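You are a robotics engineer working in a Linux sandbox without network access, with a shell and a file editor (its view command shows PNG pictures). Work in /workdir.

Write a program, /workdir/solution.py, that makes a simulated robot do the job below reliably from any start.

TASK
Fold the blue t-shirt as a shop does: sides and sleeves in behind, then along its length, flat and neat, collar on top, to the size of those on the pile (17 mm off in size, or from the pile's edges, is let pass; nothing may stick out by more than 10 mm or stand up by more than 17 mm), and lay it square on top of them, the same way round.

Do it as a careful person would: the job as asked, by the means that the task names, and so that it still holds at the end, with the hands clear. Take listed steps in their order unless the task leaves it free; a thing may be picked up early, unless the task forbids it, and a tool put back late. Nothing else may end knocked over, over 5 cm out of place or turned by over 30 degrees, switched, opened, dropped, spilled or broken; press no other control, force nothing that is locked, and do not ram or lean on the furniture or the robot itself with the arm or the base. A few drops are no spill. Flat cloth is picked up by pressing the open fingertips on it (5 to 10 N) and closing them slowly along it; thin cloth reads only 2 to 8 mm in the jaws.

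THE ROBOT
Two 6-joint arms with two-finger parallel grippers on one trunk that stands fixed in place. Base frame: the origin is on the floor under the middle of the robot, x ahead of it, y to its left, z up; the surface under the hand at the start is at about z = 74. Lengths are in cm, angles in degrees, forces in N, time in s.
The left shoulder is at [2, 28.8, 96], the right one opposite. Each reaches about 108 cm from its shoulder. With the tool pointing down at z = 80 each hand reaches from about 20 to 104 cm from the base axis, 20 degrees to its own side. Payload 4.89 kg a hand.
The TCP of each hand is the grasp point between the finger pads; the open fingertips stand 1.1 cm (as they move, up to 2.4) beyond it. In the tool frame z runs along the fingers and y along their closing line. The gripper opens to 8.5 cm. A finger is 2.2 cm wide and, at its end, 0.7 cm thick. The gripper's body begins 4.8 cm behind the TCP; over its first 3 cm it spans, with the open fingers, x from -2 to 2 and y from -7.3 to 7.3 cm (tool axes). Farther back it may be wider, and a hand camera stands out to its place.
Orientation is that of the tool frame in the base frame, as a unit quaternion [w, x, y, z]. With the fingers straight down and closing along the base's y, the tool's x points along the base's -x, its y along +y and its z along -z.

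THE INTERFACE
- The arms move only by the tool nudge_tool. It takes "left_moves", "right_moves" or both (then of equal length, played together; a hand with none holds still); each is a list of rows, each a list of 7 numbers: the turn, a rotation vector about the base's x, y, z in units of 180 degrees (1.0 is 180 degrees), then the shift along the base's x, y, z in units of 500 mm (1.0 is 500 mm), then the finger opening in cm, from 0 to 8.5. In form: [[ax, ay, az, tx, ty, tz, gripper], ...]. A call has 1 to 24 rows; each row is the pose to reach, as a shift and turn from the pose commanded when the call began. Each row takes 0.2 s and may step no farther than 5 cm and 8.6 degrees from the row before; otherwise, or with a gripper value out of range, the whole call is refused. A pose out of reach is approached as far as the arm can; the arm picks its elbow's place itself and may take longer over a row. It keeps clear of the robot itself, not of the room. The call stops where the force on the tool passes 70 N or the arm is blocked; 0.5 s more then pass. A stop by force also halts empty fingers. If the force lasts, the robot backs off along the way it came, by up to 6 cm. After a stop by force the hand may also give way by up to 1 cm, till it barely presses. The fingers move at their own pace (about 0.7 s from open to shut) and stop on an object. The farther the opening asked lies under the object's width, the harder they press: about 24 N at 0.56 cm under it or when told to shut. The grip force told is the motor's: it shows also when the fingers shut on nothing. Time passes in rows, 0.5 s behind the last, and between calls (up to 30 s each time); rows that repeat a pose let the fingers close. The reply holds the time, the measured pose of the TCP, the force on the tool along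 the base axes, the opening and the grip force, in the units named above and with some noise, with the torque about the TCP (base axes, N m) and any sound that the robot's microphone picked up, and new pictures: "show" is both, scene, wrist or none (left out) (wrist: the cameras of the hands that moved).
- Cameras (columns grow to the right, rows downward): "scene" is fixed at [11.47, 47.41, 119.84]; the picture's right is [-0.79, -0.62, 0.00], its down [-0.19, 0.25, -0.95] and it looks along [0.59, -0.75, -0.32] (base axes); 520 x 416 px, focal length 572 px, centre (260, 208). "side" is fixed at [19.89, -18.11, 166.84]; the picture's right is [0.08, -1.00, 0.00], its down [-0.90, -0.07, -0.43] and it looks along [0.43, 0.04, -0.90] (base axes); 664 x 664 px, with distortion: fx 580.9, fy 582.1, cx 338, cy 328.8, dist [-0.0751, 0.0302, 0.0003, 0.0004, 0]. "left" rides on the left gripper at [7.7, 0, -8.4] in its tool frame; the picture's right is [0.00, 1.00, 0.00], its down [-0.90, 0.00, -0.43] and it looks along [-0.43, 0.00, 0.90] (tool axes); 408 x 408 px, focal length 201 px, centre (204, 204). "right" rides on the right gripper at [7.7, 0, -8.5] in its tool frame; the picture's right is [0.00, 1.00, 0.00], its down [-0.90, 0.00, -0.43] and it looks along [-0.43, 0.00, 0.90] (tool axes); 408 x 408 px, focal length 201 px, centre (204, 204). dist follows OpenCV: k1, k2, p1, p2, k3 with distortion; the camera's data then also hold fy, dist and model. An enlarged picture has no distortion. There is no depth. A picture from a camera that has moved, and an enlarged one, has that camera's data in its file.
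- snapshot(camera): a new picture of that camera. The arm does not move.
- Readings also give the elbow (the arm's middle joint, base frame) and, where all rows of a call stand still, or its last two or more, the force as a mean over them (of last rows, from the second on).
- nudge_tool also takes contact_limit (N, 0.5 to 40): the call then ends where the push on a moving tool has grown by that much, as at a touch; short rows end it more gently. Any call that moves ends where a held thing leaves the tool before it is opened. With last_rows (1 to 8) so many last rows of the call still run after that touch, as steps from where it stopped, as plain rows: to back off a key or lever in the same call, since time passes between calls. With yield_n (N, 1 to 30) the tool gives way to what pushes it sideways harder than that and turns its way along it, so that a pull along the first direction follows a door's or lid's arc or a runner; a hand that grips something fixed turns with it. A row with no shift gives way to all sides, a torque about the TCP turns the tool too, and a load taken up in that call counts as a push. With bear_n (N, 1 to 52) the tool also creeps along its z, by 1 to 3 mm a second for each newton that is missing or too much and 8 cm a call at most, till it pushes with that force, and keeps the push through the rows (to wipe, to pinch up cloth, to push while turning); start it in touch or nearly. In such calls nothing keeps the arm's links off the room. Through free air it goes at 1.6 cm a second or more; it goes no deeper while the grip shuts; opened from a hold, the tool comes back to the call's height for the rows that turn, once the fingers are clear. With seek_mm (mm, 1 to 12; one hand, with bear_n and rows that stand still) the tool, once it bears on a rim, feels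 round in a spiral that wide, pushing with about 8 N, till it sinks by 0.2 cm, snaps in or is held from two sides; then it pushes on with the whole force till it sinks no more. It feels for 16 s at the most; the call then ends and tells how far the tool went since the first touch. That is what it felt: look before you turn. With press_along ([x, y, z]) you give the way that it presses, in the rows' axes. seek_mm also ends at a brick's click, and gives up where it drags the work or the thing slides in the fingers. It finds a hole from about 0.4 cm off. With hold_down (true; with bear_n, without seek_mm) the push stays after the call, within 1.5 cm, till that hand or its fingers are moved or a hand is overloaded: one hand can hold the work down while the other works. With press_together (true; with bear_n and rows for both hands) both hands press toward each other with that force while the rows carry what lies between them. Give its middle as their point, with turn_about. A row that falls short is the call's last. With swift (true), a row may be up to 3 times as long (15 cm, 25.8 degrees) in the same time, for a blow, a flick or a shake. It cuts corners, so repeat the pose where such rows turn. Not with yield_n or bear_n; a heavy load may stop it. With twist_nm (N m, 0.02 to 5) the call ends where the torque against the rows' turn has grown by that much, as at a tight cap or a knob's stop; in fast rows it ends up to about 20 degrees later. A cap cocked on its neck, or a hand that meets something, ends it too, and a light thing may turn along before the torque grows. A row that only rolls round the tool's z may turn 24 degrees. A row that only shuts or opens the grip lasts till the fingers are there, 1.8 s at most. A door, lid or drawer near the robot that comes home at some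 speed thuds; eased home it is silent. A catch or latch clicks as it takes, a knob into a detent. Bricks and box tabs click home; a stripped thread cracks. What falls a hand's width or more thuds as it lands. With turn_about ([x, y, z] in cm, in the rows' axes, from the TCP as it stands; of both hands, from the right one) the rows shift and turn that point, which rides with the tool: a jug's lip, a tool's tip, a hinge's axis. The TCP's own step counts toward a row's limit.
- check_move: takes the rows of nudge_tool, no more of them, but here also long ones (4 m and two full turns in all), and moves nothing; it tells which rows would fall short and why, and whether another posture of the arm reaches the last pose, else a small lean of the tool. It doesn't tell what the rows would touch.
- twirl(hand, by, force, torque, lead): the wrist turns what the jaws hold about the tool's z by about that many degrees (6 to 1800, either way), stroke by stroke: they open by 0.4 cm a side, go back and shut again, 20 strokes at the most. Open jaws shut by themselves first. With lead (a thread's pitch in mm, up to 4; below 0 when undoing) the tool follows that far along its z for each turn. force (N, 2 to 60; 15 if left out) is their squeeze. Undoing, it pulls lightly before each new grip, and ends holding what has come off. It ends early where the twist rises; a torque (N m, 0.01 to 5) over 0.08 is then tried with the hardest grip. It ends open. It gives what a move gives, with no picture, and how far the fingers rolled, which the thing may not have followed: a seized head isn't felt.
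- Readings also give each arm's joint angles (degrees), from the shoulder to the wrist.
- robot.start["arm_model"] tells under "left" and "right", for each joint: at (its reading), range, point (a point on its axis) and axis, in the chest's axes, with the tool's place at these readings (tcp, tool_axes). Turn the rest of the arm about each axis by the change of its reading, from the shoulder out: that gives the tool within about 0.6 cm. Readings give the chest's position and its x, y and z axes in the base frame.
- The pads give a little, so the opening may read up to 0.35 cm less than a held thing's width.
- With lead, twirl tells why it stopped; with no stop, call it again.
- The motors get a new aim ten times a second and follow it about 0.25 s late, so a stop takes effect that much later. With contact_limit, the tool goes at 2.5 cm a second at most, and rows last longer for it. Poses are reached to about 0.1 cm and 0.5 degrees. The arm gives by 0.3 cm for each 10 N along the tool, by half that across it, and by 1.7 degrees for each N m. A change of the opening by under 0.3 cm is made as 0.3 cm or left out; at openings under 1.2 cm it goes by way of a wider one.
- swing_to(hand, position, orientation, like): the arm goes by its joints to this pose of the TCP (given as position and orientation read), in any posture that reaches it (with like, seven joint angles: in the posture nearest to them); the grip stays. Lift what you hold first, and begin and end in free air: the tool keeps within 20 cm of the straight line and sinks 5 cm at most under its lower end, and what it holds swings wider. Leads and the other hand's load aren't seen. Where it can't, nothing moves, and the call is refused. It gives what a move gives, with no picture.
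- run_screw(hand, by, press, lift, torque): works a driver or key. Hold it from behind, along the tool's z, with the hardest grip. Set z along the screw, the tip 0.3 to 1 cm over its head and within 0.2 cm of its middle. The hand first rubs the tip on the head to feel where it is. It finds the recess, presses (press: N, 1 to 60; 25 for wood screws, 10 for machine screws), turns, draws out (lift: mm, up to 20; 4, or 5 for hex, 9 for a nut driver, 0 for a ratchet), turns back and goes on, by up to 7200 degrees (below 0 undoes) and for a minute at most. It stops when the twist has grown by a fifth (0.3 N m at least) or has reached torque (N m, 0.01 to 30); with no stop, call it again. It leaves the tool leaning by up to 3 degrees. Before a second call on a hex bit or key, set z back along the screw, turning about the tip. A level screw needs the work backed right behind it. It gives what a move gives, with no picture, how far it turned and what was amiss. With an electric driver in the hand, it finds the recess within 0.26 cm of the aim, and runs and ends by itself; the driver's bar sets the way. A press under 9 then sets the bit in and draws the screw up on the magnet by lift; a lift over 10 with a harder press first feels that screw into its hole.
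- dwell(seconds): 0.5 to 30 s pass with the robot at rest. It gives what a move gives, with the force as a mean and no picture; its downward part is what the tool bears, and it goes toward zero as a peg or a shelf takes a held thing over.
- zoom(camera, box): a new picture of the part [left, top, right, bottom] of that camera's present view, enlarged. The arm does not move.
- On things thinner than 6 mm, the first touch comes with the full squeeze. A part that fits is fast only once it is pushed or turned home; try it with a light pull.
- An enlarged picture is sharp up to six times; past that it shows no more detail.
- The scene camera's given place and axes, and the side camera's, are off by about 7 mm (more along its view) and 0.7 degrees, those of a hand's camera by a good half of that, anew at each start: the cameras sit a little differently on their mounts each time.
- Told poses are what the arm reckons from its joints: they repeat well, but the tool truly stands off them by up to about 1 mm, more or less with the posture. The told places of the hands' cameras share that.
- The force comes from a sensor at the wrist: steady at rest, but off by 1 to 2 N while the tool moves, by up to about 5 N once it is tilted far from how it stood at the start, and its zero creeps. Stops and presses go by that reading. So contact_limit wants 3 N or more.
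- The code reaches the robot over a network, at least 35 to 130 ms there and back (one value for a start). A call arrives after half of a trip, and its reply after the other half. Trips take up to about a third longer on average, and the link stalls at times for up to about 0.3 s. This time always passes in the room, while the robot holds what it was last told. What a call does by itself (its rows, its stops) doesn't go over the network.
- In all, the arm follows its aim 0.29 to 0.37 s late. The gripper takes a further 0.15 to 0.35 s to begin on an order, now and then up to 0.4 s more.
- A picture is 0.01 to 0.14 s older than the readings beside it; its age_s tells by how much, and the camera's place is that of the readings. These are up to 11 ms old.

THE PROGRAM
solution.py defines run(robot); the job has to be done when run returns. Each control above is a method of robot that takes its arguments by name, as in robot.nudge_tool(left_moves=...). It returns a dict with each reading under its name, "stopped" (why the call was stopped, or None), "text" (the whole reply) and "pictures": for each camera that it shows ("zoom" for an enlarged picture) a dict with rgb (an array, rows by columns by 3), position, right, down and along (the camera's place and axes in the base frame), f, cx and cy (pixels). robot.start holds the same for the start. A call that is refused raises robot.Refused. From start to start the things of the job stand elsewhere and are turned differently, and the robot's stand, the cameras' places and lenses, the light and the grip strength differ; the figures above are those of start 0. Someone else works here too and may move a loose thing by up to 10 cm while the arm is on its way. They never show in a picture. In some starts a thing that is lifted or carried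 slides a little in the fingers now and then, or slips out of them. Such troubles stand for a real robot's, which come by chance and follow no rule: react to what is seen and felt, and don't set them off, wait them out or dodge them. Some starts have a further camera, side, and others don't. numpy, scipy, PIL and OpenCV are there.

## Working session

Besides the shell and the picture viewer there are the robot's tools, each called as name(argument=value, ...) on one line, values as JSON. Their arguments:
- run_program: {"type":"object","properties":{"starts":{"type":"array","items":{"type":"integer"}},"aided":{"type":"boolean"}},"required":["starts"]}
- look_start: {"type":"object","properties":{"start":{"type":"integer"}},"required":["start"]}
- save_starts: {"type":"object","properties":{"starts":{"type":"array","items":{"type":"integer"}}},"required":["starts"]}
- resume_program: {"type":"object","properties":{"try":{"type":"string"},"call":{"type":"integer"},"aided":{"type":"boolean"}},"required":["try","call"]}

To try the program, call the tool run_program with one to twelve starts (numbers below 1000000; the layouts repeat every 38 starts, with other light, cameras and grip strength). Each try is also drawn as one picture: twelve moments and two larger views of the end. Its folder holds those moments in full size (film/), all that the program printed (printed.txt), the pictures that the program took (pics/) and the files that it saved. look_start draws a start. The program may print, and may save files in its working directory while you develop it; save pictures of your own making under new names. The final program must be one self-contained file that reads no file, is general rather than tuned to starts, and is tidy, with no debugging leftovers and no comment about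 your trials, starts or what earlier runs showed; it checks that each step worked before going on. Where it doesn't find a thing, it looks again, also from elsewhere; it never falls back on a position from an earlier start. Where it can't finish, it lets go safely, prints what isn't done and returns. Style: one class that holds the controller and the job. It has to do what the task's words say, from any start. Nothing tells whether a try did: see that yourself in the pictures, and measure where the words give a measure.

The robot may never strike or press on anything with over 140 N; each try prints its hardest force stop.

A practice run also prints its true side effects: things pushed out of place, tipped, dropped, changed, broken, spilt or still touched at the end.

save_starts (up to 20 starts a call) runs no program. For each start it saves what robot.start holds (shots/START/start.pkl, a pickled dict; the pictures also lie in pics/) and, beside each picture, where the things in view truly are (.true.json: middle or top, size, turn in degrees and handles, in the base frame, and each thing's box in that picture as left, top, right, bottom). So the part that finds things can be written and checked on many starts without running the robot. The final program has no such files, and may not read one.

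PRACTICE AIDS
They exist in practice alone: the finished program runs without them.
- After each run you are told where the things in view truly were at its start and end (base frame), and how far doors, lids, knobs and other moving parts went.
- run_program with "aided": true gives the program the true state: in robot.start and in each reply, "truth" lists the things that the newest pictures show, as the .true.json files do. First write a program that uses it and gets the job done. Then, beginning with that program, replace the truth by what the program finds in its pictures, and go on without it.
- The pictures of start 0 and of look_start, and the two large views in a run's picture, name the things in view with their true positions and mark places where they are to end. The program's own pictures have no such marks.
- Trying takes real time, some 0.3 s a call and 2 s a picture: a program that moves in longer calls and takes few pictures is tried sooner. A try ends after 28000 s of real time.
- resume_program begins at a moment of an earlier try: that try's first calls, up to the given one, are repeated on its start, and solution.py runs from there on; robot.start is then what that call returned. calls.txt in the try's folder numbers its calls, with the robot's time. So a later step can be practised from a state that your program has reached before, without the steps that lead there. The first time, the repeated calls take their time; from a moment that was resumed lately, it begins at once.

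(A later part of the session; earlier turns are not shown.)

run_program(starts=[381,384,386,387,391,396,397,400,402,405,409,416])

```text
start 381: the program ran to its end; ended at 275 s after 112 calls; force stops 0; side effects: none; picture: runs/034_start381/film.png
truly, at the start (base frame, cm): blue t-shirt middle [58.3, 5.5, 76.6], its own corners (two of the hem, then the upper outer ends) [[60.2, 5.4, 74.1], [55.2, 9.8, 74.1], [52.0, 12.6, 74.5], [66.8, 0.5, 74.1]], the middle of its top edge [54.7, 16.4, 74.1], 24% lying open; folded yellow t-shirt middle [45.3, -35.0, 77.1], turned -62.0 degrees; folded grey t-shirt middle [45.9, -34.6, 75.0], turned -65.0 degrees; scrap tray middle [52.5, 44.0, 75.1], turned -94.0 degrees; extruder leaflet middle [72.9, 60.0, 87.3], turned -90.0 degrees; new drive wheel middle [39.5, 47.0, 74.8], turned -90.0 degrees; worn drive wheel middle [35.5, 40.0, 74.8], turned -90.0 degrees
truly, at the end (base frame, cm): blue t-shirt middle [45.1, -36.1, 79.3], its own corners (two of the hem, then the upper outer ends) [[51.0, -28.8, 78.4], [53.3, -37.2, 79.4], [47.1, -29.2, 80.2], [51.6, -38.0, 79.3]], the middle of its top edge [56.6, -31.5, 78.1], 28% lying open; folded yellow t-shirt middle [45.3, -35.0, 77.1], turned -62.0 degrees; folded grey t-shirt middle [45.9, -34.6, 75.0], turned -65.0 degrees
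The shirt lies folded on the pile.

start 384: the program ran to its end; ended at 217 s after 91 calls; force stops 0; side effects: none; picture: runs/034_start384/film.png
truly, at the start (base frame, cm): blue t-shirt middle [62.0, -0.9, 76.6], its own corners (two of the hem, then the upper outer ends) [[63.6, -2.1, 74.1], [61.9, 4.4, 74.1], [60.8, 8.5, 74.5], [66.3, -9.8, 74.1]], the middle of its top edge [65.2, 10.1, 74.1], 24% lying open; folded yellow t-shirt middle [68.4, -33.5, 77.1], turned -67.0 degrees; scrap tray middle [62.5, 39.0, 75.1], turned -94.0 degrees; folded grey t-shirt middle [69.2, -32.7, 75.0], turned -70.0 degrees; worn drive wheel middle [45.5, 35.0, 74.8], turned -90.0 degrees; new drive wheel middle [49.5, 42.0, 74.8], turned -90.0 degrees; extruder leaflet middle [82.9, 55.0, 87.3], turned -90.0 degrees
truly, at the end (base frame, cm): blue t-shirt middle [68.0, -34.3, 79.3], its own corners (two of the hem, then the upper outer ends) [[73.9, -29.0, 78.8], [75.7, -34.1, 78.9], [73.0, -30.5, 79.1], [73.7, -35.9, 79.7]], the middle of its top edge [79.4, -30.5, 78.3], 29% lying open; folded yellow t-shirt middle [68.4, -33.5, 77.1], turned -67.0 degrees; folded grey t-shirt middle [69.2, -32.7, 75.0], turned -70.0 degrees
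The shirt lies folded on the pile.

start 386: the program ran to its end; ended at 268 s after 112 calls; force stops 0; side effects: none; picture: runs/034_start386/film.png
truly, at the start (base frame, cm): blue t-shirt middle [48.7, -19.6, 76.6], its own corners (two of the hem, then the upper outer ends) [[50.6, -19.8, 74.1], [45.9, -15.0, 74.1], [42.8, -12.1, 74.5], [57.0, -25.0, 74.1]], the middle of its top edge [45.8, -8.4, 74.1], 24% lying open; folded yellow t-shirt middle [39.2, -47.7, 77.1], turned -94.0 degrees; folded grey t-shirt middle [40.2, -47.8, 75.0], turned -97.0 degrees; scrap tray middle [47.5, 24.0, 75.1], turned -94.0 degrees; worn drive wheel middle [30.5, 20.0, 74.8], turned -90.0 degrees
truly, at the end (base frame, cm): blue t-shirt middle [37.4, -48.1, 79.3], its own corners (two of the hem, then the upper outer ends) [[45.6, -43.6, 78.5], [43.7, -52.3, 78.3], [44.6, -47.3, 79.4], [40.9, -53.2, 79.7]], the middle of its top edge [50.3, -49.4, 78.3], 29% lying open; folded yellow t-shirt middle [39.2, -47.7, 77.1], turned -94.0 degrees; folded grey t-shirt middle [40.2, -47.8, 75.0], turned -97.0 degrees; worn drive wheel middle [30.5, 20.0, 74.8], turned -90.0 degrees; scrap tray middle [47.5, 24.0, 75.1], turned -94.0 degrees; new drive wheel middle [34.5, 27.0, 74.8], turned -90.0 degrees
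The shirt lies folded on the pile.

start 387: the program ran to its end; ended at 458 s after 192 calls; force stops 0; side effects: none; picture: runs/034_start387/film.png
truly, at the start (base frame, cm): blue t-shirt middle [60.7, 3.8, 76.6], its own corners (two of the hem, then the upper outer ends) [[62.2, 2.6, 74.1], [60.9, 9.2, 74.1], [60.1, 13.3, 74.5], [64.5, -5.3, 74.1]], the middle of its top edge [64.6, 14.7, 74.1], 24% lying open; folded yellow t-shirt middle [59.3, -25.7, 77.1], turned -93.0 degrees; scrap tray middle [57.5, 44.0, 75.1], turned -94.0 degrees; folded grey t-shirt middle [60.3, -25.7, 75.0], turned -95.0 degrees; worn drive wheel middle [40.5, 40.0, 74.8], turned -90.0 degrees; new drive wheel middle [44.5, 47.0, 74.8], turned -90.0 degrees; extruder leaflet middle [77.9, 60.0, 87.3], turned -90.0 degrees
truly, at the end (base frame, cm): blue t-shirt middle [58.1, -25.8, 79.3], its own corners (two of the hem, then the upper outer ends) [[65.6, -21.0, 78.4], [64.1, -29.2, 79.2], [64.4, -22.9, 79.7], [63.8, -27.9, 79.1]], the middle of its top edge [70.7, -26.6, 78.3], 31% lying open; folded yellow t-shirt middle [59.3, -25.7, 77.1], turned -93.0 degrees; folded grey t-shirt middle [60.3, -25.7, 75.0], turned -95.0 degrees
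The shirt lies folded on the pile.

start 391: the program ran to its end; ended at 217 s after 90 calls; force stops 0; side effects: none; picture: runs/034_start391/film.png
truly, at the start (base frame, cm): blue t-shirt middle [54.3, -4.7, 76.6], its own corners (two of the hem, then the upper outer ends) [[56.1, -5.2, 74.1], [52.4, 0.4, 74.1], [50.1, 3.8, 74.5], [61.3, -11.7, 74.1]], the middle of its top edge [53.7, 6.8, 74.1], 24% lying open; folded yellow t-shirt middle [48.8, -45.7, 77.1], turned -75.0 degrees; folded grey t-shirt middle [49.8, -44.5, 75.0], turned -78.0 degrees; scrap tray middle [52.5, 34.0, 75.1], turned -94.0 degrees; worn drive wheel middle [35.5, 30.0, 74.8], turned -90.0 degrees; new drive wheel middle [39.5, 37.0, 74.8], turned -90.0 degrees
truly, at the end (base frame, cm): blue t-shirt middle [47.5, -46.2, 79.2], its own corners (two of the hem, then the upper outer ends) [[53.8, -40.4, 79.0], [55.1, -47.8, 79.7], [51.9, -40.9, 80.0], [50.0, -47.0, 78.9]], the middle of its top edge [59.6, -44.5, 78.3], 30% lying open; folded yellow t-shirt middle [48.8, -45.7, 77.1], turned -75.0 degrees; folded grey t-shirt middle [49.8, -44.5, 75.0], turned -78.0 degrees; worn drive wheel middle [35.5, 30.0, 74.8], turned -90.0 degrees; scrap tray middle [52.5, 34.0, 75.1], turned -94.0 degrees
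The shirt lies folded on the pile.

start 396: the program ran to its end; ended at 799 s after 307 calls; force stops 0; side effects: none; picture: runs/034_start396/film.png
truly, at the start (base frame, cm): blue t-shirt middle [39.0, -0.3, 76.6], its own corners (two of the hem, then the upper outer ends) [[40.4, -1.6, 74.1], [39.6, 5.1, 74.1], [39.0, 9.2, 74.5], [42.1, -9.6, 74.1]], the middle of its top edge [43.6, 10.3, 74.1], 24% lying open; folded yellow t-shirt middle [53.5, -40.9, 77.1], turned -118.0 degrees; folded grey t-shirt middle [54.4, -40.5, 75.0], turned -121.0 degrees; scrap tray middle [47.5, 39.0, 75.1], turned -94.0 degrees
truly, at the end (base frame, cm): blue t-shirt middle [52.4, -40.4, 79.4], its own corners (two of the hem, then the upper outer ends) [[60.5, -42.2, 78.7], [55.8, -45.8, 78.8], [57.7, -43.1, 79.7], [56.8, -40.3, 79.4]], the middle of its top edge [63.9, -45.8, 78.2], 30% lying open; folded yellow t-shirt middle [53.5, -40.9, 77.1], turned -118.0 degrees; folded grey t-shirt middle [54.4, -40.5, 75.0], turned -121.0 degrees
The shirt lies folded on the pile.

start 397: the program ran to its end; ended at 1070 s after 428 calls; force stops 0; side effects: none; picture: runs/034_start397/film.png
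truly, at the start (base frame, cm): blue t-shirt middle [54.4, 1.4, 76.6], its own corners (two of the hem, then the upper outer ends) [[56.3, 1.5, 74.1], [50.9, 5.3, 74.1], [47.4, 7.7, 74.5], [63.5, -2.6, 74.1]], the middle of its top edge [49.7, 11.8, 74.1], 24% lying open; folded yellow t-shirt middle [45.5, -46.0, 77.1], turned -104.0 degrees; folded grey t-shirt middle [46.4, -46.1, 75.0], turned -107.0 degrees; scrap tray middle [52.5, 39.0, 75.1], turned -94.0 degrees; worn drive wheel middle [35.5, 35.0, 74.8], turned -90.0 degrees; new drive wheel middle [39.5, 42.0, 74.8], turned -90.0 degrees
truly, at the end (base frame, cm): blue t-shirt middle [44.6, -46.5, 79.4], its own corners (two of the hem, then the upper outer ends) [[52.6, -44.4, 78.5], [51.0, -56.0, 78.4], [52.4, -46.4, 79.7], [46.5, -45.3, 78.7]], the middle of its top edge [56.2, -49.8, 78.3], 29% lying open; folded yellow t-shirt middle [45.5, -46.0, 77.1], turned -104.0 degrees; folded grey t-shirt middle [46.4, -46.1, 75.0], turned -107.0 degrees
The shirt lies folded on the pile.

start 400: the program ran to its end; ended at 211 s after 90 calls; force stops 0; side effects: none; picture: runs/034_start400/film.png
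truly, at the start (base frame, cm): blue t-shirt middle [55.6, -7.6, 76.6], its own corners (two of the hem, then the upper outer ends) [[57.2, -8.7, 74.1], [55.3, -2.3, 74.1], [54.0, 1.7, 74.5], [60.2, -16.4, 74.1]], the middle of its top edge [58.4, 3.5, 74.1], 24% lying open; folded yellow t-shirt middle [47.4, -38.4, 77.1], turned -101.0 degrees; folded grey t-shirt middle [48.4, -38.6, 75.0], turned -103.0 degrees; scrap tray middle [52.5, 39.0, 75.1], turned -94.0 degrees; worn drive wheel middle [35.5, 35.0, 74.8], turned -90.0 degrees; new drive wheel middle [39.5, 42.0, 74.8], turned -90.0 degrees
truly, at the end (base frame, cm): blue t-shirt middle [46.1, -38.3, 79.5], its own corners (two of the hem, then the upper outer ends) [[54.9, -35.9, 78.9], [52.1, -43.1, 78.7], [49.1, -38.6, 80.0], [47.6, -35.6, 79.0]], the middle of its top edge [58.3, -40.0, 78.3], 28% lying open; folded yellow t-shirt middle [47.4, -38.4, 77.1], turned -101.0 degrees; folded grey t-shirt middle [48.4, -38.6, 75.0], turned -103.0 degrees
The shirt lies folded on the pile.

start 402: the program ran to its end; ended at 274 s after 114 calls; force stops 0; side effects: none; picture: runs/034_start402/film.png
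truly, at the start (base frame, cm): blue t-shirt middle [59.1, 0.0, 76.6], its own corners (two of the hem, then the upper outer ends) [[60.9, -0.5, 74.1], [56.9, 4.9, 74.1], [54.4, 8.2, 74.5], [66.4, -6.6, 74.1]], the middle of its top edge [57.8, 11.4, 74.1], 24% lying open; scrap tray middle [57.5, 44.0, 75.1], turned -94.0 degrees; worn drive wheel middle [40.5, 40.0, 74.8], turned -90.0 degrees; new drive wheel middle [44.5, 47.0, 74.8], turned -90.0 degrees; folded yellow t-shirt middle [50.8, -35.8, 77.1], turned -115.0 degrees; folded grey t-shirt middle [51.7, -35.4, 75.0], turned -118.0 degrees; extruder leaflet middle [77.9, 60.0, 87.3], turned -90.0 degrees
truly, at the end (base frame, cm): blue t-shirt middle [49.9, -35.1, 79.4], its own corners (two of the hem, then the upper outer ends) [[59.3, -34.4, 78.4], [55.1, -41.0, 78.4], [56.4, -33.0, 79.6], [50.5, -40.7, 80.0]], the middle of its top edge [60.9, -41.0, 78.3], 28% lying open; folded yellow t-shirt middle [50.8, -35.8, 77.1], turned -115.0 degrees; folded grey t-shirt middle [51.7, -35.4, 75.0], turned -118.0 degrees
The shirt lies folded on the pile.

start 405: the program ran to its end; ended at 217 s after 90 calls; force stops 0; side effects: none; picture: runs/034_start405/film.png
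truly, at the start (base frame, cm): blue t-shirt middle [48.2, 2.5, 76.6], its own corners (two of the hem, then the upper outer ends) [[49.7, 1.3, 74.1], [48.0, 7.8, 74.1], [46.8, 11.9, 74.5], [52.6, -6.4, 74.1]], the middle of its top edge [51.2, 13.5, 74.1], 24% lying open; scrap tray middle [52.5, 44.0, 75.1], turned -94.0 degrees; folded yellow t-shirt middle [47.2, -33.3, 77.1], turned -69.0 degrees; folded grey t-shirt middle [48.0, -32.4, 75.0], turned -71.0 degrees; extruder leaflet middle [72.9, 60.0, 87.3], turned -90.0 degrees; worn drive wheel middle [35.5, 40.0, 74.8], turned -90.0 degrees
truly, at the end (base frame, cm): blue t-shirt middle [46.4, -33.9, 79.3], its own corners (two of the hem, then the upper outer ends) [[52.3, -24.0, 78.5], [54.6, -33.8, 78.8], [48.9, -29.3, 79.2], [48.6, -33.9, 79.5]], the middle of its top edge [58.2, -30.9, 78.3], 29% lying open; folded yellow t-shirt middle [47.2, -33.3, 77.1], turned -69.0 degrees; folded grey t-shirt middle [48.0, -32.4, 75.0], turned -71.0 degrees
The shirt lies folded on the pile.

start 409: the program ran to its end; ended at 850 s after 335 calls; force stops 0; side effects: none; picture: runs/034_start409/film.png
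truly, at the start (base frame, cm): blue t-shirt middle [57.2, -6.5, 76.6], its own corners (two of the hem, then the upper outer ends) [[58.7, -7.7, 74.1], [57.4, -1.1, 74.1], [56.6, 3.0, 74.5], [61.0, -15.6, 74.1]], the middle of its top edge [61.1, 4.4, 74.1], 24% lying open; folded yellow t-shirt middle [45.6, -44.4, 77.1], turned -75.0 degrees; folded grey t-shirt middle [46.5, -43.2, 75.0], turned -78.0 degrees; scrap tray middle [57.5, 34.0, 75.1], turned -94.0 degrees; worn drive wheel middle [40.5, 30.0, 74.8], turned -90.0 degrees; new drive wheel middle [44.5, 37.0, 74.8], turned -90.0 degrees
truly, at the end (base frame, cm): blue t-shirt middle [43.8, -45.7, 79.4], its own corners (two of the hem, then the upper outer ends) [[51.4, -39.7, 78.7], [50.2, -44.9, 78.7], [49.7, -43.3, 80.3], [47.0, -48.1, 79.6]], the middle of its top edge [55.2, -42.9, 78.3], 28% lying open; folded yellow t-shirt middle [45.5, -44.4, 77.1], turned -75.0 degrees; folded grey t-shirt middle [46.6, -43.2, 75.0], turned -78.0 degrees; worn drive wheel middle [40.5, 30.0, 74.8], turned -90.0 degrees
The shirt lies folded on the pile.

start 416: the program ran to its end; ended at 278 s after 112 calls; force stops 0; side effects: none; picture: runs/034_start416/film.png
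truly, at the start (base frame, cm): blue t-shirt middle [61.4, -6.9, 76.6], its own corners (two of the hem, then the upper outer ends) [[63.0, -7.9, 74.1], [60.9, -1.6, 74.1], [59.5, 2.4, 74.5], [66.3, -15.5, 74.1]], the middle of its top edge [63.7, 4.4, 74.1], 24% lying open; folded yellow t-shirt middle [52.8, -42.7, 77.1], turned -68.0 degrees; folded grey t-shirt middle [53.6, -41.9, 75.0], turned -71.0 degrees; scrap tray middle [62.5, 39.0, 75.1], turned -94.0 degrees; worn drive wheel middle [45.5, 35.0, 74.8], turned -90.0 degrees; new drive wheel middle [49.5, 42.0, 74.8], turned -90.0 degrees
truly, at the end (base frame, cm): blue t-shirt middle [52.4, -43.3, 79.4], its own corners (two of the hem, then the upper outer ends) [[58.3, -36.1, 78.4], [60.1, -43.7, 78.6], [58.7, -40.3, 79.3], [56.7, -41.4, 78.9]], the middle of its top edge [63.5, -39.1, 78.3], 29% lying open; folded yellow t-shirt middle [52.8, -42.7, 77.1], turned -68.0 degrees; folded grey t-shirt middle [53.6, -41.9, 75.0], turned -71.0 degrees
The shirt lies folded on the pile.
```

```bash
cd /workdir && cp solution.py out/solution_034.py && rm -rf out/src_034 && cp -r src out/src_034 && python dev/judge.py 034 340 381 384 386 387 391 396 397 400 402 405 409 416; python dev/t38.py 034
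```

```text
381 size 23.0 x 18.6 turn -3.1 | far crease,collar,right,left [-0.2  0.8  1.1 -1.2] main [-0.7 -0.2  0.1 -1.5] cam [-0.1 -0.1]
384 size 22.8 x 19.2 turn -1.3 | far crease,collar,right,left [ 0.  -0.   0.7 -0.3] main [-0.3 -0.6  0.2 -0.8] cam [-0.2 -0.4]
386 size 24.1 x 18.5 turn -1.8 | far crease,collar,right,left [ 0.4  0.8  0.4 -0.7] main [ 0.1 -0.5 -0.4 -1.1] cam [-0.   0.3]
387 size 24.4 x 19.9 turn -0.7 | far crease,collar,right,left [0.7 1.1 1.  0.1] main [ 0.3 -0.2  0.1 -0.5] cam [-0.4 -0.1]
391 size 23.3 x 19.7 turn -1.7 | far crease,collar,right,left [ 0.6 -0.1  0.8  0.2] main [ 0.1 -1.  -0.2 -0.6] cam [-0.3  0. ]
396 size 23.4 x 19.2 turn 2.4 | far crease,collar,right,left [ 0.   0.8 -0.1  0.5] main [-0.2 -0.6 -0.3 -0.1] cam [0.1 0.3]
397 size 22.4 x 19.3 turn -2.4 | far crease,collar,right,left [-0.6  0.   0.7 -0.2] main [-1.  -1.   0.1 -1.1] cam [-0.1  0.7]
400 size 23.2 x 18.7 turn 3.3 | far crease,collar,right,left [ 0.2  0.5 -0.4  0.4] main [-0.1 -1.  -0.8 -0.5] cam [-0.4 -0.3]
402 size 22.7 x 17.5 turn 0.6 | far crease,collar,right,left [-0.2  0.3 -1.1 -0.2] main [-0.5 -0.7 -1.3 -0.7] cam [-0.3  0.1]
405 size 22.7 x 19.2 turn 0.7 | far crease,collar,right,left [-0.1  0.1  0.3  0.1] main [-0.3 -0.9 -0.3 -0.7] cam [-0.7 -0.2]
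409 size 22.2 x 18.4 turn -1.3 | far crease,collar,right,left [ 0.5 -1.1  0.4 -0.6] main [ 0.1 -2.1 -0.2 -1.1] cam [0.1 0.3]
416 size 22.8 x 19.2 turn -2.2 | far crease,collar,right,left [-0.5  0.5  0.7 -0.3] main [-0.8 -0.5 -0.1 -0.8] cam [-0.2 -0.3]
034 386 x39 y-48 w-4 pile 21.9 17.9 strip 43.2 17.0 pk 22.0 17.2 22.2 laid 23.6 18.3 pat 24.1 18.4 d 2.1 [ 0.4  0.8  0.3 -0.7] -2
034 381 x45 y-35 w28 pile 21.7 18.2 strip 42.2 17.1 pk 21.9 17.2 22.3 laid 22.6 18.7 pat 23.0 18.6 d 1.1 [-0.3  0.9  1.1 -1.2] -3
034 397 x46 y-46 w-14 pile 21.2 17.4 strip 42.5 15.8 pk 20.7 16.4 20.8 laid 21.2 17.8 pat 22.1 18.0 d 1.5 [ 0.  -0.8  0.4 -1.1] -1
034 397 x46 y-46 w-14 pile 21.2 17.5 strip 42.1 16.4 pk 20.9 16.7 21.0 laid 21.3 18.0 pat 21.3 17.8 d 0.5 [-1.  -1.   0.4 -1.2] -4
034 397 x46 y-46 w-14 pile 21.2 17.5 strip 42.2 16.9 pk 20.7 17.0 20.7 laid 21.7 19.2 pat 22.5 19.3 d 1.7 [-0.6  0.   0.7 -0.2] -2
034 409 x46 y-44 w15 pile 21.5 17.7 strip 43.1 16.0 pk 21.0 16.0 21.2 laid 20.4 17.3 pat 20.3 17.2 d -0.6 [-0.9 -1.5 -0.7 -0.8] -1
034 409 x46 y-44 w15 pile 21.6 17.8 strip 42.7 17.5 pk 20.8 17.9 20.9 laid 21.4 18.2 pat 21.4 18.1 d 0.6 [-0.5 -1.1  0.1 -0.7] -2
034 409 x46 y-44 w15 pile 21.5 17.7 strip 42.2 17.0 pk 21.1 17.3 21.4 laid 21.2 18.0 pat 22.1 18.4 d 1.0 [ 0.5 -1.1  0.3 -0.6] -1
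034 405 x47 y-33 w21 pile 21.6 17.9 strip 43.3 17.0 pk 21.2 16.9 21.7 laid 22.2 19.2 pat 22.7 19.4 d 1.6 [-0.1  0.   0.4  0.2] 1
034 400 x47 y-38 w-11 pile 21.7 18.0 strip 43.1 17.2 pk 21.8 17.5 22.3 laid 22.6 18.6 pat 23.2 18.8 d 1.4 [ 0.3  0.5 -0.4  0.4] 3
034 391 x49 y-46 w15 pile 21.9 18.2 strip 43.2 17.7 pk 22.1 17.8 22.7 laid 22.6 19.4 pat 23.2 19.7 d 1.1 [ 0.6 -0.1  0.8  0.3] -2
034 402 x51 y-36 w-25 pile 21.4 17.7 strip 41.9 16.2 pk 21.2 16.3 21.5 laid 22.3 17.6 pat 22.7 17.5 d 1.5 [-0.2  0.2 -1.1 -0.3] 1
034 416 x53 y-43 w22 pile 21.6 18.1 strip 43.2 17.0 pk 21.8 17.3 22.2 laid 22.4 19.1 pat 22.9 19.2 d 1.1 [-0.4  0.5  0.7 -0.3] -2
034 396 x54 y-41 w-28 pile 21.7 18.4 strip 41.9 17.3 pk 22.0 16.9 22.3 laid 23.1 19.0 pat 23.4 19.1 d 1.5 [ 0.1  0.7  0.5 -0.2] -7
034 396 x54 y-41 w-28 pile 21.7 18.2 strip 43.3 18.1 pk 21.7 18.5 21.9 laid 22.3 19.1 pat 23.4 19.2 d 1.7 [ 0.   0.8 -0.1  0.5] 2
034 387 x59 y-26 w-3 pile 22.4 18.4 strip 44.0 17.0 pk 22.3 17.6 22.6 laid 22.9 17.9 pat 23.4 17.8 d 1.1 [ 0.8 -0.1 -0.4 -0.5] 1
034 387 x59 y-26 w-3 pile 22.3 18.5 strip 43.4 18.5 pk 22.4 18.9 23.1 laid 23.9 19.7 pat 24.3 19.9 d 1.9 [0.7 1.  1.  0.1] -1
034 384 x68 y-34 w23 pile 21.7 18.2 strip 43.0 17.0 pk 22.3 17.2 22.4 laid 22.6 19.1 pat 22.9 19.2 d 0.7 [-0.   0.   0.8 -0.4] -1
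```

```bash
cd /workdir && sed -n 420,800p solution.py
```

```text
        self.move([{h: dict(opening=min(OPEN, max(opening, self.reading[h + "_grip_width"] + 1))) for h in HANDS}])
        self.glide([both(by=(*onward, rise)), both(by=(*np.multiply(onward, 0.3), 5 - rise)),
                    both(by=(0, 0, 4), lean=0)], 3)

    # ------------------------------------------------------------------ eyes

    @staticmethod
    def colours(picture):
        return cv2.GaussianBlur(picture["rgb"].astype(np.float32), (0, 0), 0.8) + 2

    @staticmethod
    def blobs(mask):
        """Outlines, in pixels, of the sizeable patches of a mask."""
        mask = cv2.morphologyEx(mask.astype(np.uint8), cv2.MORPH_OPEN, np.ones((2, 2), np.uint8), anchor=(0, 0))
        outlines, _ = cv2.findContours(mask, cv2.RETR_EXTERNAL, cv2.CHAIN_APPROX_NONE)
        return [o[:, 0].astype(float) + 1 for o in outlines if cv2.contourArea(o) > 400]

    @staticmethod
    def in_full_view(pixels):
        """Is this outline clear of the picture's border and of the open fingers?"""
        across, down = np.abs(pixels[:, 0] - 204), pixels[:, 1]
        return across.max() < 200 and down.min() > 3 and down.max() < 320 and not np.any((across > 62) & (down > 224))

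    @staticmethod
    def filled(picture, pixels):
        return cv2.fillPoly(np.zeros(picture["rgb"].shape[:2], np.uint8), [pixels.astype(np.int32)], 1)

    def shirt_in(self, picture):
        """The pixel outline of the largest patch of blue cloth, its shaded parts included, or None."""
        red, green, blue = np.moveaxis(self.colours(picture), -1, 0)
        vivid = (blue > 1.3 * red + 3) & (blue > 1.2 * green)
        if not vivid.any():
            return None
        to_red, to_green = (np.median((blue / other)[vivid]) for other in (red, green))
        found = self.blobs((blue > 0.57 * to_red * red + 2) & (blue > 0.76 * to_green * green))
        return max((o for o in found if 200 < area(to_plane(picture, o, self.table)) < 2500
                    and vivid[self.filled(picture, o) > 0].mean() > 0.25), key=area, default=None)

    def shows_print(self, picture, pixels):
        """Does the print on the shirt's front show inside this outline?"""
        inside = cv2.erode(self.filled(picture, pixels), np.ones((7, 7), np.uint8)) > 0
        red, green, blue = self.colours(picture)[inside].T
        return np.count_nonzero((red > 0.85 * blue) & (red > 2 * np.median(red)) & (blue > 0.8 * red)) > 12

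    def sample(self, picture, places, z):
        """The colours at these places on the level z, NaN where the picture doesn't show them."""
        at = to_pixels(picture, np.concatenate([places, np.full((*places.shape[:2], 1), z)], -1)).astype(np.float32)
        seen = cv2.remap(self.colours(picture), at[..., 0], at[..., 1], cv2.INTER_LINEAR)
        across, down = np.abs(at[..., 0] - 204), at[..., 1]
        seen[(across > 202) | (down < 1) | (down > 330) | ((across > 62) & (down > 222))] = np.nan
        return seen

    def top_view(self, picture, xs, ys):
        """Hue of the bench on a grid: log(blue / red) and log(green / red), NaN where unseen."""
        seen = self.sample(picture, np.stack(np.meshgrid(xs, ys, indexing="ij"), -1), self.table)
        hue = np.log(seen[..., :0:-1] / seen[..., :1])
        hue[seen[..., 0] > 250] = -0.55, -0.25
        return hue

    @staticmethod
    def end_of_wood(places, hue):
        """The first of these places at which the wood's warm hue gives way to a greyer one."""
        seen = np.count_nonzero(np.isfinite(hue), axis=1) > 5
        level = np.nanmedian(hue[seen], axis=1)
        steps = np.array([np.median(level[i:i + 4]) - np.median(level[i - 7:i - 1]) for i in range(7, len(level) - 2)])
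        if len(steps) == 0 or steps.max() < 0.1:
            return None
        return places[seen][8 + np.argmax(steps > min(0.2, 0.7 * steps.max()))]

    def bench_in(self, picture, heap):
        """The bench's front edge, its back wall and the nearest thing left of the heap."""
        middle = centroid(heap)
        xs, ys = middle[0] + np.arange(-55, 55, 0.5), middle[1] + np.arange(-16, 55, 0.5)
        hue = self.top_view(picture, xs, ys)
        hue[cv2.dilate((hue[..., 0] > 0.3).astype(np.uint8), np.ones((7, 7), np.uint8)) > 0] = np.nan
        strip = hue[:, ys < middle[1] + 20, 0]
        nearer, farther = xs < middle[0], xs > middle[0] + 12
        front = self.end_of_wood(xs[nearer][::-1], strip[nearer][::-1])
        back = self.end_of_wood(xs[farther], strip[farther])
        if front is None or back is None or back - front < 55:
            return None
        beside = ys > heap[:, 1].max() + 3
        hue = hue[(xs > front + 2) & (xs < back - 6)][:, beside]
        foreign = (np.abs(hue - np.nanmedian(hue, axis=(0, 1))) > 0.3).any(axis=-1)
        taken = (np.count_nonzero(foreign, axis=0) > 3) | np.isnan(hue[..., 0]).all(axis=0)
        return front, back, ys[beside][np.argmax(taken) if taken.any() else -1]

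    def yellow_in(self, picture):
        """The pixel outlines of the patches that are of a much deeper yellow than the wood."""
        red, green, blue = np.moveaxis(self.colours(picture), -1, 0)
        yellow = cv2.medianBlur(np.log(green / blue) - 1.5 * np.log(red / green), 3)
        warm = (red > 1.3 * blue) & (red > 30) & (red > 0.9 * green)
        if np.count_nonzero(warm) < 2000:
            return []
        wood = np.percentile(yellow[warm], 35)
        deep = warm & (yellow > wood + 0.22)
        return self.blobs(deep) and self.blobs(warm & (yellow > 0.58 * wood + 0.42 * np.median(yellow[deep])))

    def pile_in(self, picture):
        """The pixel outline of the pile's top shirt, or None."""
        for pixels in self.yellow_in(picture):
            outline = to_plane(picture, pixels, self.table + 3)
            size = cv2.minAreaRect(outline.astype(np.float32))[1]
            if 12 < min(size) and max(size) < 32 and area(outline) > 0.8 * np.prod(size):
                return pixels
        return None

    @staticmethod
    def rectangle(outline, toward=0):
        """Middle, bearing (the one nearer to toward), length and width of a folded shirt's outline."""
        points = closed(outline)

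        def extent(degrees):
            return np.diff(np.percentile(points @ axes(degrees).T, [4, 96], axis=0), axis=0)

        way = min(np.arange(0, 90, 0.5), key=lambda degrees: extent(degrees).prod())
        way += 90 * np.argmax(extent(way))
        u, v = (points @ axes(way).T).T
        levels = np.linspace(u.min() + 3.5, u.max() - 3.5, 12)
        centres = [np.percentile(v[abs(u - level) < 0.6], [0, 100]).mean() for level in levels]
        way = toward + wrap(2 * (way + math.degrees(np.polyfit(levels, centres, 1)[0]) - toward)) / 2
        low, high = np.percentile(points @ axes(way).T, [1, 99], axis=0)
        return (low + high) / 2 @ axes(way), way, *(high - low)

    def collar_bearing(self, picture, box, z):
        """Toward which end of a folded shirt the collar lies: its seams show as lines across the middle."""
        middle, way, length, _ = box
        lines = []
        for end in (way, way + 180):
            local = np.stack(np.meshgrid(length / 2 - np.arange(1.5, 8, 0.15), np.arange(-2, 2, 0.2)), -1)
            profile = np.log(self.sample(picture, middle + local @ axes(end), z)[..., 0]).mean(axis=0)
            lines.append(np.abs(profile[8:] - 2 * profile[4:-4] + profile[:-8]).mean())
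        return wrap(way + 180 * np.argmax(lines))

    @staticmethod
    def fit(pattern, outline, origin, way):
        """Shift and turn a pattern of points onto an outline; gives origin, bearing and the share that lies on it."""
        points = closed(outline)
        tree = cKDTree(points)
        for slack in np.linspace(4, 1, 25):
            gaps, nearest = tree.query(origin + pattern @ axes(way))
            weights = 1 / (1 + (gaps / slack) ** 2) ** 2
            mean = [np.average(p, axis=0, weights=weights) for p in (pattern, points[nearest])]
            spread = (weights * (pattern - mean[0]).T) @ (points[nearest] - mean[1])
            way = math.degrees(math.atan2(spread[0, 1] - spread[1, 0], np.trace(spread)))
            origin = mean[1] - mean[0] @ axes(way)
        return origin, way, np.mean(1 / (1 + (gaps / 1.5) ** 4))

    @staticmethod
    def end_in(outline, toward):
        """The corners of the wide, straight end that lies about this way, or None."""
        ends = []
        for way in toward + np.arange(-45, 46, 3):
            u, v = (outline @ axes(way).T).T
            order = np.argsort(-u)
            wide = np.maximum.accumulate(v[order]) - np.minimum.accumulate(v[order]) > 1.6 * HALF_WIDTH
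            if wide.any():
                level = u[order][np.argmax(wide)]
                cap = outline[u > level - 1]
                ends.append((u.max() - level, [cap[np.argmax(cap @ heading(way + side))] for side in (-60, 60)]))
        depth, corners = min(ends, key=lambda end: end[0], default=(np.inf, None))
        return corners if depth < 9 and math.dist(*corners) < 2.4 * HALF_WIDTH else None

    def look(self, target, height, yaw=0):
        """A picture from above this place, by the right hand, which leans where it cannot get right above it."""
        best = target + (7.7 - 0.14 * (height + 11)) * heading(yaw)
        nearer = unit(self.shoulder["right"][:2] - best)
        for back_off in range(0, 40, 2):
            place = np.clip(best + back_off * nearer, *self.lookouts)
            above = dict(xy=place, z=self.table + height, yaw=yaw, opening=OPEN,
                         lean=np.degrees(np.arctan((best - place) / height)))
            if self.reach("right", self.changed(self.state["right"], **above)) < ARM_LENGTH:
                break
        self.travel({"right": above, "left": self.park("left", target)})
        picture = self.robot.snapshot(camera="right")["pictures"]["right"]
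        return self.corrected(picture | {"turn": self.tool("right")[1]}, self.camera_error)

    @staticmethod
    def corrected(picture, error):
        return picture | {"position": picture["position"] - picture["turn"].apply(error)}

    def find(self, detect, guess, name, height):
        """Look for a thing until it is in full view; gives the picture and its outline in pixels."""
        for aside in ((0, 0), (0, -25), (0, 22), (-15, -10), (12, -10)):
            target = guess + aside
            for rise in (0, 3, 8, 13):
                picture = self.look(target, height + rise)
                pixels = detect(picture)
                if pixels is None:
                    break
                if self.in_full_view(pixels):
                    return picture, pixels
                outline = to_plane(picture, pixels, self.table)
                target = (outline.min(axis=0) + outline.max(axis=0)) / 2
        raise RuntimeError(f"the {name} was not found")

    def see_shirt(self, height=41, level=0.5):
        """Note the outline of the shirt, which lies at this level above the bench, and whether its front shows."""
        picture, pixels = self.find(self.shirt_in, self.shirt, "blue t-shirt", height)
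        self.outline = closed(to_plane(picture, pixels, self.table + level))
        self.shirt = (self.outline.min(axis=0) + self.outline.max(axis=0)) / 2
        self.face_up = self.shows_print(picture, pixels)

    # ---------------------------------------------------------------- survey

    def survey(self):
        """Find the shirt, the pile and the free part of the bench."""
        for hand in HANDS:
            pixels = self.shirt_in(self.robot.start["pictures"][hand])
            if pixels is not None:
                self.shirt = centroid(to_plane(self.robot.start["pictures"][hand], pixels, self.table))
                break
        self.move([both(z=self.table + 34)])
        self.see_shirt()
        for aside in ((-14, 5), (-20, 8), (-9, 0)):
            bench = self.bench_in(self.look(self.shirt + aside, 43), self.outline)
            if bench:
                self.front, self.back, self.left_end = bench
                break
        else:
            raise RuntimeError("the bench's edges were not found")
        self.lookouts[1, 0] = self.back - 20
        picture, pixels = self.find(self.pile_in, np.array([self.front + 27, self.left_end - 66]), "pile", 38)
        self.pile = self.rectangle(to_plane(picture, pixels, self.table + 3))
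        self.right_wall = self.wall_in(picture, self.pile[0])
        self.lookouts[0, 1] = self.right_wall + 21
        self.pile_top = self.touch(self.pile[0])
        self.check_camera()
        self.see_pile()

    def wall_in(self, picture, beside):
        """The y of the wall to the right of the pile, which lies at this place."""
        xs, ys = beside[0] + np.arange(-22, 22, 0.5), beside[1] - np.arange(0, 50, 0.5)
        hue = self.top_view(picture, xs, ys)[..., 0].T
        hue[:, (xs < self.front + 1) | (xs > self.back - 1)] = np.nan
        hue[np.hypot(*np.meshgrid(xs - beside[0], ys - beside[1])) < 16] = np.nan
        return self.end_of_wood(ys, hue) or beside[1] - 18

    def touch(self, place):
        """The height at which the shut fingers of the right hand come to bear lightly on what lies at this place."""
        self.glide([{"right": dict(xy=place, z=self.table + 7, lean=0, opening=0)}])
        free = self.reading["right_contact_force"][2]
        for _ in range(6):
            self.send([{"right": (*self.tool("right"), 0)}] * 16, bear_n=6)
            if abs(self.reading["right_contact_force"][2] - free) > 3.5:
                break
        self.state = self.state | {"right": self.measured("right", 0)}
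        return self.state["right"][2] + 0.6

    def check_camera(self):
        """See the pile from several sides, and note the error in the camera's place that makes the views agree."""
        def disagreement(error):
            middles = np.array([centroid(to_plane(self.corrected(picture, error), pixels, self.pile_top - PILE_EDGE))
                                for picture, pixels in views])
            return np.r_[(middles - middles.mean(axis=0)).ravel(), 0.12 * error]

        for _ in range(2):
            views = []
            for yaw, aside in ((-90, 12), (0, -12), (0, 12), (90, 12)):
                picture = self.look(self.pile[0] + aside * heading(yaw + 90), 29, yaw)
                pixels = self.pile_in(picture)
                if pixels is not None and self.in_full_view(pixels):
                    views.append((picture, pixels))
            if len(views) > 2:
                found = least_squares(disagreement, np.zeros(3))
                if np.abs(found.fun).max() < 0.7:
                    self.camera_error = found.x
                    return
            self.see_pile()

    def see_pile(self):
        """Measure the pile's box; its bearing is that of the collar."""
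        picture, pixels = self.find(self.pile_in, self.pile[0], "pile", 27)
        outline = to_plane(picture, pixels, self.pile_top - PILE_EDGE)
        collar = self.collar_bearing(picture, self.rectangle(outline), self.pile_top)
        middle, way, *size = self.rectangle(outline, collar)
        self.pile = middle, way, *np.add(size, PILE_RIM)

    def free_strip(self):
        """The stretch of bench, in y, between the pile and the things on the left."""
        return box_outline(self.pile)[:, 1].max(), self.left_end

    # ------------------------------------------------------------- spreading

    @staticmethod
    def pair(middle, line, span):
        """Places for the two hands; the line runs from the right hand to the left."""
        return {h: middle + OUTWARD[h] * span / 2 * heading(line) for h in HANDS}

    def lay_track(self, way):
        """Where the hands' middle begins and ends a lay along this bearing."""
        right, left = self.free_strip()
        if way == 0:
            y = min(max(0, right + 28), left - 25.5)
            across = min(self.shoulder["left"][1] + abs(y) + HALF_WIDTH, EASY_REACH)
            reached = self.shoulder["left"][0] + math.sqrt(EASY_REACH ** 2 - across ** 2)
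            end = min(86, self.back - 15.5, max(self.front + 40, reached))
            return np.array([max(21.5, self.front - 8), y]), np.array([end, y])
        ends = np.clip(np.clip(0, right + 24, left - 26) + np.array([-21, 21]), right + 5, left - 7)
        return [np.array([self.front + 24, y]) for y in (ends if way == 90 else ends[::-1])]

    def lean_needed(self, line, way, span):
        """How far the hands would have to lean for such a lay."""
        return max(np.linalg.norm(self.within_reach(h, np.r_[place, self.table + z, 0, 0, 0, 0])[4:6])
                   for middle, z in zip(self.lay_track(way), (LENGTH, 1))
                   for h, place in self.pair(middle, line, span).items())

    def relay(self, grips, length, turn):
        """Hang the shirt from two places and lay it out again; gives the bearing of the lay, or None.

        If the arms can turn the hanging shirt by the given angle, it is laid away from the robot.
        Otherwise it is laid sideways, from where it can be taken up either way round.
        """
        first, span = bearing(grips[0] - grips[1]), np.linalg.norm(grips[0] - grips[1])
        sideways = abs(turn) > 112
        if abs(wrap(first + (0 if sideways else turn) - 90)) > 90:
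            grips, first = grips[::-1], first + 180
        first = 90 + wrap(first - 90)
        line, way = 90, 0
        if sideways:
            line, way = min(((a, b) for a in (0, 180) for b in (90, -90)),
                            key=lambda c: max(25, self.lean_needed(*c, span + 4)) + abs(c[0] - first) / 20)
        places = dict(zip(HANDS, grips))
        yaws = self.yaws_for(places, first + 90, line - first)
        if not self.pinch(places, yaws):
            return None

        def step(at, height, now=line, **more):
            return {h: dict(xy=place, z=self.table + height, yaw=yaws[h] + now - first, **more)
                    for h, place in self.pair(at, now, span).items()}

        middle = (grips[0] + grips[1]) / 2
        above = (middle + self.shirt) / 2
        held = self.carry([step(middle, 6, first), step(above, 24, first)])
        if held:
            span = min(span + 7, 33)
            self.carry([step(above, 24, first)], 0.45, contact_limit=3)
            span = np.linalg.norm((self.state["left"] - self.state["right"])[:2]) - 1.2
            held = all(self.holds(h) for h in HANDS)
        begin, end = self.lay_track(way)
        ahead = heading(way)
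        landed = begin + min(np.linalg.norm(end - begin) - 9, 36) * ahead
        hang = [step(above, length, first)]
        hang += [step(above + share * (begin - above), length + 3, first + share * (line - first),
                      lean=-20 * share * ahead * (way == 0)) for share in (0.25, 0.5, 0.75, 1, 1, 1)]
        lay = [step(begin + ahead, length - 1), step(landed, 6.5, lean=0), step(end, 1.3)]
        held = held and self.carry(hang) and self.carry(lay, 4)
        self.shirt = end - 21 * ahead
        if not held:
            self.put_down()
            return None
        self.let_go(2 * ahead)
        return way

    def put_down(self):
        """Lower whatever is still held onto the middle of the free bench, and let go."""
        holding = [h for h in HANDS if self.holds(h)]
        if holding:
            self.shirt = np.array([self.front + 25, np.mean(self.free_strip())])
            shift = self.shirt - np.mean([self.state[h][:2] for h in holding], axis=0)
            idle = {h: self.park(h, self.shirt) for h in HANDS if h not in holding}
            drag = np.clip(max(self.state[h][2] for h in holding) - self.table - 10, 0, 34)
            self.glide([idle, {h: dict(by=shift - (drag / 2, 0), lean=0) for h in holding},
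                        {h: dict(by=(drag, 0), z=self.table + 4) for h in holding}])
        self.let_go()

    def take_off_pile(self, tries):
        """Lift the shirt off the pile with the right hand and lay it on the bench."""
        middle, way, _, _ = self.pile
        spots = [middle + np.array([u, v]) @ axes(way) for u in (8, 4, 0, -4, -8) for v in (6, 0, -6)]
        spots = [spot for spot in spots if depth_inside(self.outline, spot) > 2]
        grip, level = self.inset(self.outline, self.outline[np.argmax(self.outline[:, 1])], 2.5), self.table
        if spots:
            grip, level = spots[tries % len(spots)], self.pile_top
        if self.pinch({"right": grip}, {"right": way}, thickness=level - self.table + 0.8):
            self.glide([{"right": dict(by=(0, 0, 8))}, {"right": dict(xy=self.shirt, z=self.pile_top + LENGTH)}])
            self.put_down()

    @staticmethod
    def inset(outline, point, depth):
        """The place this deep inside the outline, beside its nearest point."""
```

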